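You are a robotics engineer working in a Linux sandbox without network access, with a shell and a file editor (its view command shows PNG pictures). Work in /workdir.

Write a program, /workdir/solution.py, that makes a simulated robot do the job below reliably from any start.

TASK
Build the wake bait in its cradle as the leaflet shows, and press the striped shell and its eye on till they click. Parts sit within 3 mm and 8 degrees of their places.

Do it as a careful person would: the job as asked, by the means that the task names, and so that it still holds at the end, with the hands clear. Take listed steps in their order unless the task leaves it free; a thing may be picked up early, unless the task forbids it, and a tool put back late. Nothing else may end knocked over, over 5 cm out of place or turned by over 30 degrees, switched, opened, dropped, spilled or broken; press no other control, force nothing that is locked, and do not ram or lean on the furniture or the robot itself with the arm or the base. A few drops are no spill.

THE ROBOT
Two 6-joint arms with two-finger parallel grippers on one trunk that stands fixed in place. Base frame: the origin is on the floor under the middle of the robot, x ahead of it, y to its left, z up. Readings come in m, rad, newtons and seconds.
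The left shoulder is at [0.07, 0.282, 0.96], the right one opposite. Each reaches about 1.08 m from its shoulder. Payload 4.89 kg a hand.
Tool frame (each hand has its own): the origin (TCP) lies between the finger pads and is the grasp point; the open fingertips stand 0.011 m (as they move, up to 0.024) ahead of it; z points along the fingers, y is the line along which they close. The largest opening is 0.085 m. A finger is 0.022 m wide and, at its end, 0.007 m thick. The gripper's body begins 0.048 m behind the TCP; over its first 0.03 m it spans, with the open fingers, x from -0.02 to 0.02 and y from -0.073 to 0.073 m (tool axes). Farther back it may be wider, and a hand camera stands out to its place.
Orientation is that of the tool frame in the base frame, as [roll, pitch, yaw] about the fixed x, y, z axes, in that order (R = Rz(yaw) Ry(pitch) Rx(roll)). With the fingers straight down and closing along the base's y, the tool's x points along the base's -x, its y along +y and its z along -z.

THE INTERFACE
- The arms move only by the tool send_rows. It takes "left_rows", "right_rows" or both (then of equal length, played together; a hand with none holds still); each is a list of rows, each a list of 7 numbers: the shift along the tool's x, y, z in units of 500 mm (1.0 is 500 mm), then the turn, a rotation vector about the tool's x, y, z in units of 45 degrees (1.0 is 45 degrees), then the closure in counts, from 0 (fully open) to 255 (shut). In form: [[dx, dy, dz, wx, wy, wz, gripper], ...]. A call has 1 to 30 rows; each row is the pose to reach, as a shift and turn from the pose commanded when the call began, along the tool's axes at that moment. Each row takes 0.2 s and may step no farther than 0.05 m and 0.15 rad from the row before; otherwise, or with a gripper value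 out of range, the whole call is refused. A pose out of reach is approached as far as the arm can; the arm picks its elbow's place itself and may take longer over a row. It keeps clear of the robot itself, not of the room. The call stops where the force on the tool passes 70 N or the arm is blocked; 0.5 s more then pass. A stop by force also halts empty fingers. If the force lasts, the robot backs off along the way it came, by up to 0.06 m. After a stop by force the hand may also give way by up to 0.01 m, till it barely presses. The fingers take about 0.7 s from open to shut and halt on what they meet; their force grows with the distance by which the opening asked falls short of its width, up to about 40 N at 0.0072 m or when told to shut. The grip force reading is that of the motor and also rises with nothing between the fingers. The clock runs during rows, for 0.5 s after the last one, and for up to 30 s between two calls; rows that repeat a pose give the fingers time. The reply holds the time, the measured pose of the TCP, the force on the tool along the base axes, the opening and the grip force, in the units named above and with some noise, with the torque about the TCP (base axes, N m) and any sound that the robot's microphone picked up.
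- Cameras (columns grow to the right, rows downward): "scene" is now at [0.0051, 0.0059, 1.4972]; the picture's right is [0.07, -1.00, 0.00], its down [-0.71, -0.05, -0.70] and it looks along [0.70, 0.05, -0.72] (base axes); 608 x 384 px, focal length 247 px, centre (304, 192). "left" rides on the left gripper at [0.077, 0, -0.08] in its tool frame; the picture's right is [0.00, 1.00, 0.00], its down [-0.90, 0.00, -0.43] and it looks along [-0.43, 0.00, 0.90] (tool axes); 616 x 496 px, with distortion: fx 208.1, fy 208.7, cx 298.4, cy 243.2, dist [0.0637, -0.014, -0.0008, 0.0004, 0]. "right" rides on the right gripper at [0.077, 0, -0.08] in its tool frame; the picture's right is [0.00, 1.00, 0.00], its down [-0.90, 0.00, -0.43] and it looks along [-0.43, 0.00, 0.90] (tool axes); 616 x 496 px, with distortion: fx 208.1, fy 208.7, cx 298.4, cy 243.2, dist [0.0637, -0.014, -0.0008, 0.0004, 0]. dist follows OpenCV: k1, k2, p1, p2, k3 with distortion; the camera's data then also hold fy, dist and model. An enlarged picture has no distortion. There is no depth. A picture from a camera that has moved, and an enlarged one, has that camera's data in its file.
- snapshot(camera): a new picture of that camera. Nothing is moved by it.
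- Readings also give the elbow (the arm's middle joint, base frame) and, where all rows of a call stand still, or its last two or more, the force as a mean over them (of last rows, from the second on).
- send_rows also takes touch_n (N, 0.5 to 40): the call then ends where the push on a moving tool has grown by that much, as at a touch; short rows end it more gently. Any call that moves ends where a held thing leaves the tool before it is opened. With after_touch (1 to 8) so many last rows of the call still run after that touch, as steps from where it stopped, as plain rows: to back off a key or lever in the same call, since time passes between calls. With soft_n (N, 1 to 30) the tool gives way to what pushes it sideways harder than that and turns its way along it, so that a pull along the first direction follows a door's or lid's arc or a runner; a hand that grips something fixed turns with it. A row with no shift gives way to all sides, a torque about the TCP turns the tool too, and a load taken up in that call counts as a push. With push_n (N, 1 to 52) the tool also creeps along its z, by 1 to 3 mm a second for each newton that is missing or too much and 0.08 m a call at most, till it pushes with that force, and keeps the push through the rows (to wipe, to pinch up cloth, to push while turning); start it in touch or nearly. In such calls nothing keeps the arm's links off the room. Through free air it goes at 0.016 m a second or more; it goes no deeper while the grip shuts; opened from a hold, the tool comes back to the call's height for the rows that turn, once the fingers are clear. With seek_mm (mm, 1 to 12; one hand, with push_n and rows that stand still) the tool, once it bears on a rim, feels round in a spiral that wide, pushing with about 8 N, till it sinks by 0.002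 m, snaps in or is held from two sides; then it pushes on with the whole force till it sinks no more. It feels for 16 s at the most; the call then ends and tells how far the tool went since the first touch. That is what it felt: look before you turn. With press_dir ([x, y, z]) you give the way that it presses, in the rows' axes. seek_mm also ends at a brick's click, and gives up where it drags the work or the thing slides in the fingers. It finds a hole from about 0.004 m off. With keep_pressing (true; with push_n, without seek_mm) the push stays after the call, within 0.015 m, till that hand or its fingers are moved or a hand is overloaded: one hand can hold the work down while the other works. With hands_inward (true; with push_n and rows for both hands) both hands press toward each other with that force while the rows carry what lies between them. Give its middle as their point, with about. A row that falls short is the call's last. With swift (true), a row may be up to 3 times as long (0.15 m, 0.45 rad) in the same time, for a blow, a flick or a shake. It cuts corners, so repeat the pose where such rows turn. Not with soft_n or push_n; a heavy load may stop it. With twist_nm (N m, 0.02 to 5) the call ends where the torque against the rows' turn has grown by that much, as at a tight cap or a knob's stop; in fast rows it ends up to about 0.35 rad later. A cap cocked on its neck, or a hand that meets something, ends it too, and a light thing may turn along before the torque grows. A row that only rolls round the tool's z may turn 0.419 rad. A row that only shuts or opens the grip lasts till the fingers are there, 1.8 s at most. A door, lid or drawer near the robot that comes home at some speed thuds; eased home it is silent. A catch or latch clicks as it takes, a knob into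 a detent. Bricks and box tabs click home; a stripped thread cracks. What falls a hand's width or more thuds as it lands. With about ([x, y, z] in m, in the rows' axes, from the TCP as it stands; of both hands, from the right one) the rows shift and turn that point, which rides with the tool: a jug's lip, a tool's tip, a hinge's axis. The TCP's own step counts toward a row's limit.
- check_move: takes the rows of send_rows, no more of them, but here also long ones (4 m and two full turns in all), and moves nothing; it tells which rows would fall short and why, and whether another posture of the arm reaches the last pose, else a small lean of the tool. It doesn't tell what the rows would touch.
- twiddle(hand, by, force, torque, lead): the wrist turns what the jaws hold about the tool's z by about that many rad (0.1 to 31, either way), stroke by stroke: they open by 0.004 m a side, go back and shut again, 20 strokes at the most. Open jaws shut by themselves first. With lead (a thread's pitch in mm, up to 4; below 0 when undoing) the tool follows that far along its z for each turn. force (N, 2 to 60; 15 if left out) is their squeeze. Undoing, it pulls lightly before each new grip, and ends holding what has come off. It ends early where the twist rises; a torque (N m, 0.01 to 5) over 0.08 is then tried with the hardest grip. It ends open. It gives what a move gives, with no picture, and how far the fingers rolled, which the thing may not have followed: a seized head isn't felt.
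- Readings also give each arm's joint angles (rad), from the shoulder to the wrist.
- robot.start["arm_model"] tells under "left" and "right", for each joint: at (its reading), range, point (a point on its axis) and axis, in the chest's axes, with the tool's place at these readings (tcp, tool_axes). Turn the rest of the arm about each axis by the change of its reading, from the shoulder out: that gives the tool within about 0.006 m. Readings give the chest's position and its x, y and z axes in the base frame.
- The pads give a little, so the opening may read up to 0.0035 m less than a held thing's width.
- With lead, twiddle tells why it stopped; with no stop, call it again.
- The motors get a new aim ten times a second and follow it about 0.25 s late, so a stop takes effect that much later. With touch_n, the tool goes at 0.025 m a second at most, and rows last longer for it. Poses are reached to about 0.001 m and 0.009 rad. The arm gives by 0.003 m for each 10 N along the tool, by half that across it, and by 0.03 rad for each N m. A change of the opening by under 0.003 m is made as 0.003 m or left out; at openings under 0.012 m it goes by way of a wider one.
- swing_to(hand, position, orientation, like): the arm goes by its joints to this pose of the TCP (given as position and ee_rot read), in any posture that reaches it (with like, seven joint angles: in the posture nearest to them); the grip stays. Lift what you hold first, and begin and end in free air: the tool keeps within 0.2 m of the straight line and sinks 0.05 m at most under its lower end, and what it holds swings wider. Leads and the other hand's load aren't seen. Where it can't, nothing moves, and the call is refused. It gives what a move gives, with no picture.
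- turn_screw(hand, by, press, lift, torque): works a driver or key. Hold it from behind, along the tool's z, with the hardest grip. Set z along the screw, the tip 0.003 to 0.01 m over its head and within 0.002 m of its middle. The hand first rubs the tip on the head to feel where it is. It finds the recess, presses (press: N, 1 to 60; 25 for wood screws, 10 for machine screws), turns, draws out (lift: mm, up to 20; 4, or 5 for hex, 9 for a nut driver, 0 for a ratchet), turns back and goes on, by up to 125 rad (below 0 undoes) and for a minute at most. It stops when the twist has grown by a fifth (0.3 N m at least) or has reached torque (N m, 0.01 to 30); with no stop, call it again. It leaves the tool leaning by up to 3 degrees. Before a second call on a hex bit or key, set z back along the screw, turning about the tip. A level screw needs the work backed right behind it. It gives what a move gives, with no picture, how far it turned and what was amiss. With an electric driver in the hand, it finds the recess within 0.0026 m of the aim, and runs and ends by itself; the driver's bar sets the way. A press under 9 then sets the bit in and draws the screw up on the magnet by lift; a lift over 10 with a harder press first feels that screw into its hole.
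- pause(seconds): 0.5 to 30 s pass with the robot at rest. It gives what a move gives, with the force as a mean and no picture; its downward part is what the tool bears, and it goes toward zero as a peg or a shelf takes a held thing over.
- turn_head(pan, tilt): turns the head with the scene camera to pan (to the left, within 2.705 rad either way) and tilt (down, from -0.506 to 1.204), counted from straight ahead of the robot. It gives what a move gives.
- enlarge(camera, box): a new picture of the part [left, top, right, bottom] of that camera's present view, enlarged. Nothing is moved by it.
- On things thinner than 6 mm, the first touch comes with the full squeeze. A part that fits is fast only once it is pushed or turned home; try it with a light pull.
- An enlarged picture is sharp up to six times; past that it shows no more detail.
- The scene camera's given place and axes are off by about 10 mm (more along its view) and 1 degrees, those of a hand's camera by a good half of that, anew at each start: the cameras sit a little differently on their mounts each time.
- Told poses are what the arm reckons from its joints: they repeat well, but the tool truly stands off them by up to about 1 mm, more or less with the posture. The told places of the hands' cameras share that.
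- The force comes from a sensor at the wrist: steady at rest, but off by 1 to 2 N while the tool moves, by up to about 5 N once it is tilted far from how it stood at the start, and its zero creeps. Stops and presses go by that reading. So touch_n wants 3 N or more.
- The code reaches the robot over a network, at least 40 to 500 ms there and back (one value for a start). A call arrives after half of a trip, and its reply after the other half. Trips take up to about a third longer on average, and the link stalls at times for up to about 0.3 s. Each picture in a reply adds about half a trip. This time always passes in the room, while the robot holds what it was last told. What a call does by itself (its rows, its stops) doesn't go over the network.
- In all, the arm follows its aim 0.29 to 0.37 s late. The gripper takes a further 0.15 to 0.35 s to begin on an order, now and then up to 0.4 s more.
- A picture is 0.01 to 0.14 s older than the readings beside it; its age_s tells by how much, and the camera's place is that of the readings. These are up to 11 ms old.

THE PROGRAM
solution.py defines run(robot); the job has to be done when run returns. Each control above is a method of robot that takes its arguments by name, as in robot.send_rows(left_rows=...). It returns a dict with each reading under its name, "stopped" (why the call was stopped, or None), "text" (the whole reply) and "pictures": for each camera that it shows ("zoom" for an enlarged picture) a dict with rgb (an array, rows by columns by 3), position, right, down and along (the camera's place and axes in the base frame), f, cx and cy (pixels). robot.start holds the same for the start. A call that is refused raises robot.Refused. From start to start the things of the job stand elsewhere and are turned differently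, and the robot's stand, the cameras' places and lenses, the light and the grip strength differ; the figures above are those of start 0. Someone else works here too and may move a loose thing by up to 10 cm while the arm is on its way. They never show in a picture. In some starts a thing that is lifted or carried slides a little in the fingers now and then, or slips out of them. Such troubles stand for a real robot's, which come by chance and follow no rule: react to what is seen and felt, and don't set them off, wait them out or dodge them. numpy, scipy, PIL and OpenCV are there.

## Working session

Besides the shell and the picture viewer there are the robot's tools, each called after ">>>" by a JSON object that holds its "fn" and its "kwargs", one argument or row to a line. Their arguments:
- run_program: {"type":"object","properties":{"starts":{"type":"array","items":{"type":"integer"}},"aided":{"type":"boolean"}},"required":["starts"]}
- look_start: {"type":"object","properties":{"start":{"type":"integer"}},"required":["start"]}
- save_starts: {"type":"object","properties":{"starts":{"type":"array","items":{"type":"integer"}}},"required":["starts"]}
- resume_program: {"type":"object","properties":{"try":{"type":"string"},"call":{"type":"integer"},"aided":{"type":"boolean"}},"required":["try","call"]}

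Start 0 reads:
clock: 0.0
left_position: [0.5869, 0.322, 1.0372]
left_ee_rot: [-3.14, 0.002, -3.141]
left_ft_force: [0.0, 0.0, 0.0]
left_ft_torque: [0.0, 0.0, 0.0]
left_gripper_width: 0.0852
left_finger_force: 0.1
left_joint angles: [-0.07, 0.096, 0.0, 1.744, 1.84, 1.569, -0.07]
left_elbow: [0.1009, 0.4162, 1.3831]
right_position: [0.6213, -0.2253, 1.0974]
right_ee_rot: [3.14, 0.0, 3.14]
right_ft_force: [0.0, 0.0, 0.0]
right_ft_torque: [0.0, 0.0, 0.0]
right_gripper_width: 0.0852
right_finger_force: 0.0
right_joint angles: [0.106, 0.209, 0.0, 1.454, 1.663, 1.569, 0.108]
right_elbow: [0.1471, -0.404, 1.376]
chest position: [-0.0, -0.0001, 0.96]
chest axes: [[1.0, 0.0, 0.0], [0.0, 1.0, 0.0], [0.0, 0.0, 1.0]]
head pan, tilt: [0.065, 0.798]
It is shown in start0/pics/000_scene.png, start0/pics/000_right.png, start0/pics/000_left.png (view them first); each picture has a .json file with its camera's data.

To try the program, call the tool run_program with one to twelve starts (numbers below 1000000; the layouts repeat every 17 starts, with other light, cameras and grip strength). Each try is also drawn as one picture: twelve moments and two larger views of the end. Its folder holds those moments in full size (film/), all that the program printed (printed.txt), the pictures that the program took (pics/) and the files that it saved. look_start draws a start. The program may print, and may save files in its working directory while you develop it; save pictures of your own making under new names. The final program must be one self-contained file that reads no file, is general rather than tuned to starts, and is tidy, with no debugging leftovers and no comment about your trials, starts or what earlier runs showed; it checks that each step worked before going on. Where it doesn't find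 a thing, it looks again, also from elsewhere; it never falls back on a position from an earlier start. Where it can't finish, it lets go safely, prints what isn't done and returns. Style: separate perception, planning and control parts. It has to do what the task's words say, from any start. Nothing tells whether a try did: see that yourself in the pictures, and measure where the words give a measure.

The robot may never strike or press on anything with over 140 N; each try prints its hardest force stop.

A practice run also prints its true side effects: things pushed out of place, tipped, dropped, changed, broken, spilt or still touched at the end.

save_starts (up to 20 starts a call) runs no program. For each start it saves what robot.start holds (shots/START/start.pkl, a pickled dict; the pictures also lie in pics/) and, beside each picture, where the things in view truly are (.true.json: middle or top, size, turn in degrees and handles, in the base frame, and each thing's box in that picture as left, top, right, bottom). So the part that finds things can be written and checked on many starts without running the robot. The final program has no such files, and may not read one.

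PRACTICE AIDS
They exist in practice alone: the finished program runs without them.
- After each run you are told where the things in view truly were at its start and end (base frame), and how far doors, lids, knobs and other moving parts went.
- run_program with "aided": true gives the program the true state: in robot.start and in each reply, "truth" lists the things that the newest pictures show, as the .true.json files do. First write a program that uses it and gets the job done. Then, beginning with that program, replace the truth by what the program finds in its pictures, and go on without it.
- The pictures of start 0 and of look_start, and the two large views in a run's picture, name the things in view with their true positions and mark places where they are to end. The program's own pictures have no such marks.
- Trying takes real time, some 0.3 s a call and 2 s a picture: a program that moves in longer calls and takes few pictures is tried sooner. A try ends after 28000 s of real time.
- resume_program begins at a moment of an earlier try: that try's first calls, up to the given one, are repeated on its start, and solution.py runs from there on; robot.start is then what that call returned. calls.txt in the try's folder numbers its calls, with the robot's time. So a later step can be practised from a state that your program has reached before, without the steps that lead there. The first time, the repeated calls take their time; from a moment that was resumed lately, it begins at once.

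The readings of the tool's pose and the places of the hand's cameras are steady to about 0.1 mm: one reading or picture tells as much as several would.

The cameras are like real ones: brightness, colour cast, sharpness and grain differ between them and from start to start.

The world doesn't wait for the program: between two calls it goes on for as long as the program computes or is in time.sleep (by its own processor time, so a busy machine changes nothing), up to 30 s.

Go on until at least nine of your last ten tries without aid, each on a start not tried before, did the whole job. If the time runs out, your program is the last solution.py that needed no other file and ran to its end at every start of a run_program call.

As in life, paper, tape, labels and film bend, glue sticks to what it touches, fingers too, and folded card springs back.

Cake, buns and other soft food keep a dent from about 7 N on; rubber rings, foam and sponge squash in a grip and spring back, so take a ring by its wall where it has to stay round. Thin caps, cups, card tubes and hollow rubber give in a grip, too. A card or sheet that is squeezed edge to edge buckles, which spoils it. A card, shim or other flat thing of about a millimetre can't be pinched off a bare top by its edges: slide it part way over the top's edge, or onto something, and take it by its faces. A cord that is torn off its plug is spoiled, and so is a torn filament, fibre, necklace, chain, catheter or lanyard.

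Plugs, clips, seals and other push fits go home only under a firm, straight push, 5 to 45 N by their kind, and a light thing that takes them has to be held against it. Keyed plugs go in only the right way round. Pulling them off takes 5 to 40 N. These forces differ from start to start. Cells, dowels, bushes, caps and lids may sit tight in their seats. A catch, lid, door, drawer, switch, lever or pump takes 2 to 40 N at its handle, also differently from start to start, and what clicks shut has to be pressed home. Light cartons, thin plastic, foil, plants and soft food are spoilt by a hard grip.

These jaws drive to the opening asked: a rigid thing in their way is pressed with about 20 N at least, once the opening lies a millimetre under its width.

```bash
cd /workdir; ls -laR . | head -50; cat start0/pics/*.json; nproc; free -g; python3 -c "import cv2,scipy,numpy;print(cv2.__version__,scipy.__version__,numpy.__version__)"
```

```text
.:
total 16
drwxr-xr-x  4 agent agent 4096 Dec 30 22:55 .
drwxr-xr-x 22 root  root  4096 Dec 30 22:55 ..
drwxr-xr-x  2 agent agent 4096 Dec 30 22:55 pics
drwxr-xr-x  3 agent agent 4096 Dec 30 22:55 start0

./pics:
total 8
drwxr-xr-x 2 agent agent 4096 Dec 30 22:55 .
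drwxr-xr-x 4 agent agent 4096 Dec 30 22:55 ..

./start0:
total 12
drwxr-xr-x 3 agent agent 4096 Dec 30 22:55 .
drwxr-xr-x 4 agent agent 4096 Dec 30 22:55 ..
drwxr-xr-x 2 agent agent 4096 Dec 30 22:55 pics

./start0/pics:
total 1200
drwxr-xr-x 2 agent agent   4096 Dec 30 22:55 .
drwxr-xr-x 3 agent agent   4096 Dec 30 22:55 ..
-rw-r--r-- 1 agent agent    274 Jan  1  1970 000_left.json
-rw-r--r-- 1 agent agent 440099 Jan  1  1970 000_left.png
-rw-r--r-- 1 agent agent    274 Jan  1  1970 000_right.json
-rw-r--r-- 1 agent agent 451840 Jan  1  1970 000_right.png
-rw-r--r-- 1 agent agent    197 Jan  1  1970 000_scene.json
-rw-r--r-- 1 agent agent 307597 Jan  1  1970 000_scene.png
{"position": [0.5098, 0.323, 1.1173], "right": [-0.0002, 1.0, -0.0006], "down": [0.9023, 0.0004, 0.4311], "along": [0.4311, -0.0005, -0.9023], "f": 208.1, "cx": 298.4, "cy": 243.2, "fy": 208.7, "dist": [0.0637, -0.014, -0.0008, 0.0004, 0], "model": "radial", "age_s": 0.035}{"position": [0.5438, -0.2244, 1.1773], "right": [0.0013, 1.0, 0.0016], "down": [0.9032, -0.0018, 0.4294], "along": [0.4294, 0.0008, -0.9032], "f": 208.1, "cx": 298.4, "cy": 243.2, "fy": 208.7, "dist": [0.0637, -0.014, -0.0008, 0.0004, 0], "model": "radial", "age_s": 0.033}{"position": [0.0051, 0.0059, 1.4972], "right": [0.065, -0.9979, 0.0], "down": [-0.7147, -0.0466, -0.6979], "along": [0.6964, 0.0454, -0.7162], "f": 247.4, "cx": 304.0, "cy": 192.0, "age_s": 0.033}2
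               total        used        free      shared  buff/cache   available
Mem:               3           0           3           0           0           3
Swap:              0           0           0
4.12.0 1.16.1 2.3.5
```

View /workdir/start0/pics/000_scene.png

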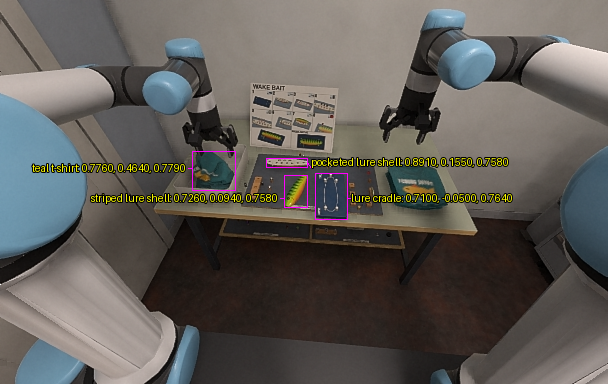

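View /workdir/start0/pics/000_right.png

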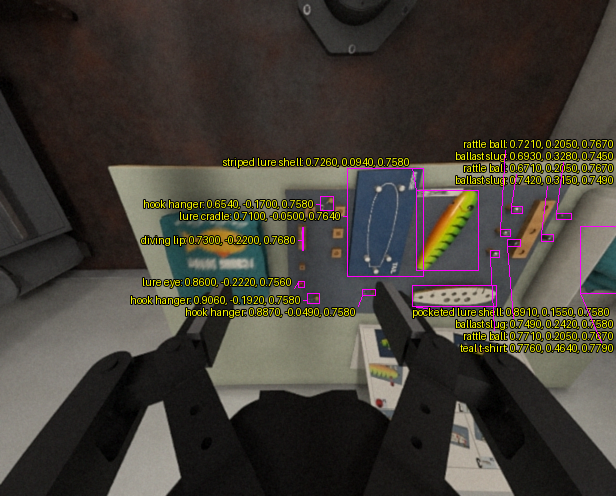

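View /workdir/start0/pics/000_left.png

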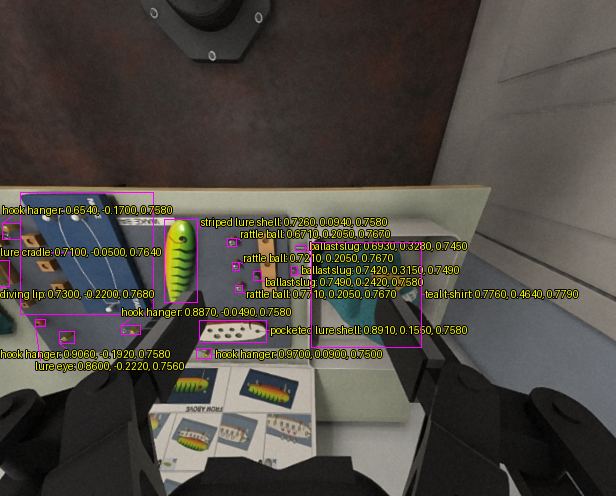

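>>> {"fn": "save_starts", "kwargs": {
  "starts": [0,1,2,3,4,5,6,7,8,9,10,11,12,13,14,15,16]
}}

```text
shots/0: start.pkl, pics/000_scene.true.json, pics/000_right.true.json, pics/000_left.true.json
shots/1: start.pkl, pics/000_scene.true.json, pics/000_right.true.json, pics/000_left.true.json
shots/2: start.pkl, pics/000_scene.true.json, pics/000_right.true.json, pics/000_left.true.json
shots/3: start.pkl, pics/000_scene.true.json, pics/000_right.true.json, pics/000_left.true.json
shots/4: start.pkl, pics/000_scene.true.json, pics/000_right.true.json, pics/000_left.true.json
shots/5: start.pkl, pics/000_scene.true.json, pics/000_right.true.json, pics/000_left.true.json
shots/6: start.pkl, pics/000_scene.true.json, pics/000_right.true.json, pics/000_left.true.json
shots/7: start.pkl, pics/000_scene.true.json, pics/000_right.true.json, pics/000_left.true.json
shots/8: start.pkl, pics/000_scene.true.json, pics/000_right.true.json, pics/000_left.true.json
shots/9: start.pkl, pics/000_scene.true.json, pics/000_right.true.json, pics/000_left.true.json
shots/10: start.pkl, pics/000_scene.true.json, pics/000_right.true.json, pics/000_left.true.json
shots/11: start.pkl, pics/000_scene.true.json, pics/000_right.true.json, pics/000_left.true.json
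shots/12: start.pkl, pics/000_scene.true.json, pics/000_right.true.json, pics/000_left.true.json
shots/13: start.pkl, pics/000_scene.true.json, pics/000_right.true.json, pics/000_left.true.json
shots/14: start.pkl, pics/000_scene.true.json, pics/000_right.true.json, pics/000_left.true.json
shots/15: start.pkl, pics/000_scene.true.json, pics/000_right.true.json, pics/000_left.true.json
shots/16: start.pkl, pics/000_scene.true.json, pics/000_right.true.json, pics/000_left.true.json
```

```bash
cd /workdir; cat shots/0/pics/000_right.true.json; echo; cat shots/0/pics/000_scene.true.json; echo; python3 -c "
import pickle
d=pickle.load(open('shots/0/start.pkl','rb'))
for k,v in d.items():
    if k!='pictures': print(k,':',v)
for k,v in d['pictures'].items(): print(k,{a:(b.shape if a=='rgb' else b) for a,b in v.items()})
"
```

```text
{"time_s": 0.0, "things": [{"name": "lure cradle", "centre": [0.71, -0.05, 0.764], "size": [0.24, 0.12, 0.031], "yaw": 1.0, "tilt": 0, "foot_top_z": [0.749, 0.78], "box": [347, 168, 423, 276]}, {"name": "pocketed lure shell", "centre": [0.891, 0.155, 0.758], "size": [0.19, 0.053, 0.018], "yaw": -88.0, "tilt": 2, "foot_top_z": [0.748, 0.767], "box": [412, 285, 496, 306]}, {"name": "ballast slug", "centre": [0.742, 0.315, 0.749], "size": [0.011, 0.011, 0.018], "yaw": 104.0, "tilt": 0, "foot_top_z": [0.74, 0.758], "box": [541, 234, 553, 241]}, {"name": "rattle ball", "centre": [0.671, 0.205, 0.767], "size": [0.014, 0.014, 0.014], "yaw": -90.0, "tilt": 0, "foot_top_z": [0.76, 0.774], "box": [511, 206, 522, 213]}, {"name": "ballast slug", "centre": [0.693, 0.328, 0.745], "size": [0.011, 0.011, 0.018], "yaw": 179.0, "tilt": 90, "foot_top_z": [0.739, 0.752], "box": [556, 213, 571, 219]}, {"name": "rattle ball", "centre": [0.721, 0.205, 0.767], "size":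 [0.014, 0.014, 0.014], "yaw": -90.0, "tilt": 0, "foot_top_z": [0.76, 0.774], "box": [500, 229, 510, 236]}, {"name": "ballast slug", "centre": [0.749, 0.242, 0.758], "size": [0.011, 0.011, 0.018], "yaw": -22.0, "tilt": 0, "foot_top_z": [0.749, 0.767], "box": [507, 239, 520, 246]}, {"name": "rattle ball", "centre": [0.771, 0.205, 0.767], "size": [0.014, 0.014, 0.014], "yaw": -90.0, "tilt": 0, "foot_top_z": [0.76, 0.774], "box": [490, 250, 499, 257]}, {"name": "hook hanger", "centre": [0.906, -0.192, 0.758], "size": [0.034, 0.01, 0.018], "yaw": -56.0, "tilt": 0, "foot_top_z": [0.749, 0.767], "box": [307, 293, 319, 303]}, {"name": "hook hanger", "centre": [0.887, -0.049, 0.758], "size": [0.034, 0.01, 0.018], "yaw": -87.0, "tilt": 0, "foot_top_z": [0.749, 0.767], "box": [362, 289, 375, 295]}, {"name": "hook hanger", "centre": [0.97, 0.09, 0.75], "size": [0.034, 0.01, 0.018], "yaw": -122.0, "tilt": 3, "foot_top_z": [0.74, 0.759]}, {"name": "hook hanger", "centre": [0.654, -0.17, 0.758], "size": [0.034, 0.01, 0.018], "yaw": -47.0, "tilt": 0, "foot_top_z": [0.749, 0.767], "box": [320, 196, 333, 210]}, {"name": "diving lip", "centre": [0.73, -0.22, 0.768], "size": [0.003, 0.048, 0.035], "yaw": -90.0, "tilt": 0, "foot_top_z": [0.751, 0.786], "box": [302, 227, 303, 250]}, {"name": "striped lure shell", "centre": [0.726, 0.094, 0.758], "size": [0.19, 0.053, 0.018], "yaw": -17.0, "tilt": 0, "foot_top_z": [0.749, 0.766], "box": [416, 190, 478, 270]}, {"name": "lure eye", "centre": [0.86, -0.222, 0.756], "size": [0.014, 0.014, 0.013], "yaw": -131.0, "tilt": 0, "foot_top_z": [0.749, 0.762], "box": [298, 281, 304, 287]}, {"name": "teal t-shirt", "centre": [0.776, 0.464, 0.779], "corners": [[0.691, 0.502, 0.754], [0.708, 0.355, 0.748], [0.876, 0.436, 0.75], [0.841, 0.563, 0.753]], "top_z":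 0.872, "own_corners": [[0.771, 0.383, 0.746], [0.753, 0.459, 0.745], [0.874, 0.48, 0.745], [0.703, 0.403, 0.747]], "lies_open": 0.17, "neck": [0.829, 0.555, 0.746], "box": [580, 226, 623, 293]}]}
{"time_s": 0.0, "things": [{"name": "lure cradle", "centre": [0.71, -0.05, 0.764], "size": [0.24, 0.12, 0.031], "yaw": 1.0, "tilt": 0, "foot_top_z": [0.749, 0.78], "box": [315, 173, 347, 219]}, {"name": "pocketed lure shell", "centre": [0.891, 0.155, 0.758], "size": [0.19, 0.053, 0.018], "yaw": -88.0, "tilt": 2, "foot_top_z": [0.748, 0.767], "box": [266, 158, 307, 167]}, {"name": "ballast slug", "centre": [0.742, 0.315, 0.749], "size": [0.011, 0.011, 0.018], "yaw": 104.0, "tilt": 0, "foot_top_z": [0.74, 0.758]}, {"name": "rattle ball", "centre": [0.671, 0.205, 0.767], "size": [0.014, 0.014, 0.014], "yaw": -90.0, "tilt": 0, "foot_top_z": [0.76, 0.774]}, {"name": "ballast slug", "centre": [0.693, 0.328, 0.745], "size": [0.011, 0.011, 0.018], "yaw": 179.0, "tilt": 90, "foot_top_z": [0.739, 0.752]}, {"name": "rattle ball", "centre": [0.721, 0.205, 0.767], "size": [0.014, 0.014, 0.014], "yaw": -90.0, "tilt": 0, "foot_top_z": [0.76, 0.774]}, {"name": "ballast slug", "centre": [0.749, 0.242, 0.758], "size": [0.011, 0.011, 0.018], "yaw": -22.0, "tilt": 0, "foot_top_z": [0.749, 0.767]}, {"name": "rattle ball", "centre": [0.771, 0.205, 0.767], "size": [0.014, 0.014, 0.014], "yaw": -90.0, "tilt": 0, "foot_top_z": [0.76, 0.774]}, {"name": "hook hanger", "centre": [0.906, -0.192, 0.758], "size": [0.034, 0.01, 0.018], "yaw": -56.0, "tilt": 0, "foot_top_z": [0.749, 0.767]}, {"name": "hook hanger", "centre": [0.887, -0.049, 0.758], "size": [0.034, 0.01, 0.018], "yaw": -87.0, "tilt": 0, "foot_top_z": [0.749, 0.767]}, {"name": "hook hanger", "centre": [0.97, 0.09, 0.75], "size": [0.034, 0.01, 0.018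], "yaw": -122.0, "tilt": 3, "foot_top_z": [0.74, 0.759]}, {"name": "hook hanger", "centre": [0.654, -0.17, 0.758], "size": [0.034, 0.01, 0.018], "yaw": -47.0, "tilt": 0, "foot_top_z": [0.749, 0.767]}, {"name": "diving lip", "centre": [0.73, -0.22, 0.768], "size": [0.003, 0.048, 0.035], "yaw": -90.0, "tilt": 0, "foot_top_z": [0.751, 0.786]}, {"name": "striped lure shell", "centre": [0.726, 0.094, 0.758], "size": [0.19, 0.053, 0.018], "yaw": -17.0, "tilt": 0, "foot_top_z": [0.749, 0.766], "box": [284, 175, 307, 207]}, {"name": "lure eye", "centre": [0.86, -0.222, 0.756], "size": [0.014, 0.014, 0.013], "yaw": -131.0, "tilt": 0, "foot_top_z": [0.749, 0.762]}, {"name": "teal t-shirt", "centre": [0.776, 0.464, 0.779], "corners": [[0.691, 0.502, 0.754], [0.708, 0.355, 0.748], [0.876, 0.436, 0.75], [0.841, 0.563, 0.753]], "top_z": 0.872, "own_corners": [[0.771, 0.383, 0.746], [0.753, 0.459, 0.745], [0.874, 0.48, 0.745], [0.703, 0.403, 0.747]], "lies_open": 0.17, "neck": [0.829, 0.555, 0.746], "box": [192, 151, 235, 190]}]}
stopped : None
text : clock: 0.0
left_position: [0.5869, 0.322, 1.0372]
left_ee_rot: [-3.14, 0.002, -3.141]
left_ft_force: [0.0, 0.0, 0.0]
left_ft_torque: [0.0, 0.0, 0.0]
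left_gripper_width: 0.0852
left_finger_force: 0.1
left_joint angles: [-0.07, 0.096, 0.0, 1.744, 1.84, 1.569, -0.07]
left_elbow: [0.1009, 0.4162, 1.3831]
right_position: [0.6213, -0.2253, 1.0974]
right_ee_rot: [3.14, 0.0, 3.14]
right_ft_force: [0.0, 0.0, 0.0]
right_ft_torque: [0.0, 0.0, 0.0]
right_gripper_width: 0.0852
right_finger_force: 0.0
right_joint angles: [0.106, 0.209, 0.0, 1.454, 1.663, 1.569, 0.108]
right_elbow: [0.1471, -0.404, 1.376]
chest position: [-0.0, -0.0001, 0.96]
chest axes: [[1.0, 0.0, 0.0], [0.0, 1.0, 0.0], [0.0, 0.0, 1.0]]
head pan, tilt: [0.065, 0.798]
clock : 0.0
left_position : [0.5869, 0.322, 1.0372]
left_ee_rot : [-3.14, 0.002, -3.141]
left_ft_force : [0.0, 0.0, 0.0]
left_ft_torque : [0.0, 0.0, 0.0]
left_gripper_width : 0.0852
left_finger_force : 0.1
left_joint angles : [-0.07, 0.096, 0.0, 1.744, 1.84, 1.569, -0.07]
left_elbow : [0.1009, 0.4162, 1.3831]
right_position : [0.6213, -0.2253, 1.0974]
right_ee_rot : [3.14, 0.0, 3.14]
right_ft_force : [0.0, 0.0, 0.0]
right_ft_torque : [0.0, 0.0, 0.0]
right_gripper_width : 0.0852
right_finger_force : 0.0
right_joint angles : [0.106, 0.209, 0.0, 1.454, 1.663, 1.569, 0.108]
right_elbow : [0.1471, -0.404, 1.376]
chest position : [-0.0, -0.0001, 0.96]
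chest axes : [[1.0, 0.0, 0.0], [0.0, 1.0, 0.0], [0.0, 0.0, 1.0]]
head pan, tilt : [0.065, 0.798]
arm_model : {'left': {'at': [-0.06946, 0.09564, 0.0, 1.74376, 1.84028, 1.56957, -0.06981], 'range': [[-2.96706, 2.96706], [-1.65806, 1.95477], [0.0, 0.0], [0.03491, 2.86234], [-1.15192, 4.76475], [-2.96706, 2.96706], [-3.05433, 3.05433]], 'point': [[0.06, 0.42, 0.0], [0.0696, 0.2823, 0.0], [0.0696, 0.2823, 0.0], [0.1009, 0.4158, 0.4231], [0.478, 0.4421, 0.3191], [0.4868, 0.3154, 0.3191], [0.5867, 0.3222, 0.2192]], 'axis': [[0.0, 0.0, -1.0], [-0.0694, 0.9976, 0.0], [0.0, 0.0, 0.0], [-0.0694, 0.9976, 0.0], [0.0694, -0.9976, 0.0], [0.9976, 0.0694, 0.0011], [-0.0011, 0.0011, 1.0]], 'slides': [False, False, False, False, False, False, False], 'tcp': [0.5868, 0.322, 0.0771], 'tool_axes': [[-1.0, 0.0003, -0.0011], [0.0003, 1.0, -0.0011], [0.0011, -0.0011, -1.0]]}, 'right': {'at': [0.10594, 0.20961, 0.0, 1.45403, 1.6633, 1.56992, 0.10751], 'range': [[-2.96706, 2.96706], [-1.65806, 1.95477], [0.0, 0.0], [0.03491, 2.86234], [-1.15192, 4.76475], [-2.96706, 2.96706], [-3.05433, 3.05433]], 'point': [[0.06, -0.42, 0.0], [0.0454, -0.2828, 0.0], [0.0454, -0.2828, 0.0], [0.1472, -0.4037, 0.4157], [0.5353, -0.3624, 0.3794], [0.5219, -0.2361, 0.3794], [0.6213, -0.2255, 0.2793]], 'axis': [[0.0, 0.0, 1.0], [-0.1057, 0.9944, 0.0], [0.0, 0.0, 0.0], [-0.1057, 0.9944, 0.0], [0.1057, -0.9944, 0.0], [-0.9944, -0.1057, 0.0003], [-0.0004, 0.0009, -1.0]], 'slides': [False, False, False, False, False, False, False], 'tcp': [0.6212, -0.2253, 0.1373], 'tool_axes': [[-1.0, 0.0016, 0.0004], [0.0016, 1.0, 0.0009], [-0.0004, 0.0009, -1.0]]}}
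scene {'position': array([0.0051, 0.0059, 1.4972]), 'right': array([ 0.065 , -0.9979,  0.    ]), 'down': array([-0.7147, -0.0466, -0.6979]), 'along': array([ 0.6964,  0.0454, -0.7162]), 'f': 247.4, 'cx': 304.0, 'cy': 192.0, 'age_s': 0.033, 'rgb': (384, 608, 3)}
right {'position': array([ 0.5438, -0.2244,  1.1773]), 'right': array([0.0013, 1.    , 0.0016]), 'down': array([ 0.9032, -0.0018,  0.4294]), 'along': array([ 4.294e-01,  8.000e-04, -9.032e-01]), 'f': 208.1, 'cx': 298.4, 'cy': 243.2, 'fy': 208.7, 'dist': array([ 0.0637, -0.014 , -0.0008,  0.0004,  0.    ]), 'model': 'radial', 'age_s': 0.033, 'rgb': (496, 616, 3)}
left {'position': array([0.5098, 0.323 , 1.1173]), 'right': array([-2.e-04,  1.e+00, -6.e-04]), 'down': array([9.023e-01, 4.000e-04, 4.311e-01]), 'along': array([ 4.311e-01, -5.000e-04, -9.023e-01]), 'f': 208.1, 'cx': 298.4, 'cy': 243.2, 'fy': 208.7, 'dist': array([ 0.0637, -0.014 , -0.0008,  0.0004,  0.    ]), 'model': 'radial', 'age_s': 0.035, 'rgb': (496, 616, 3)}
```

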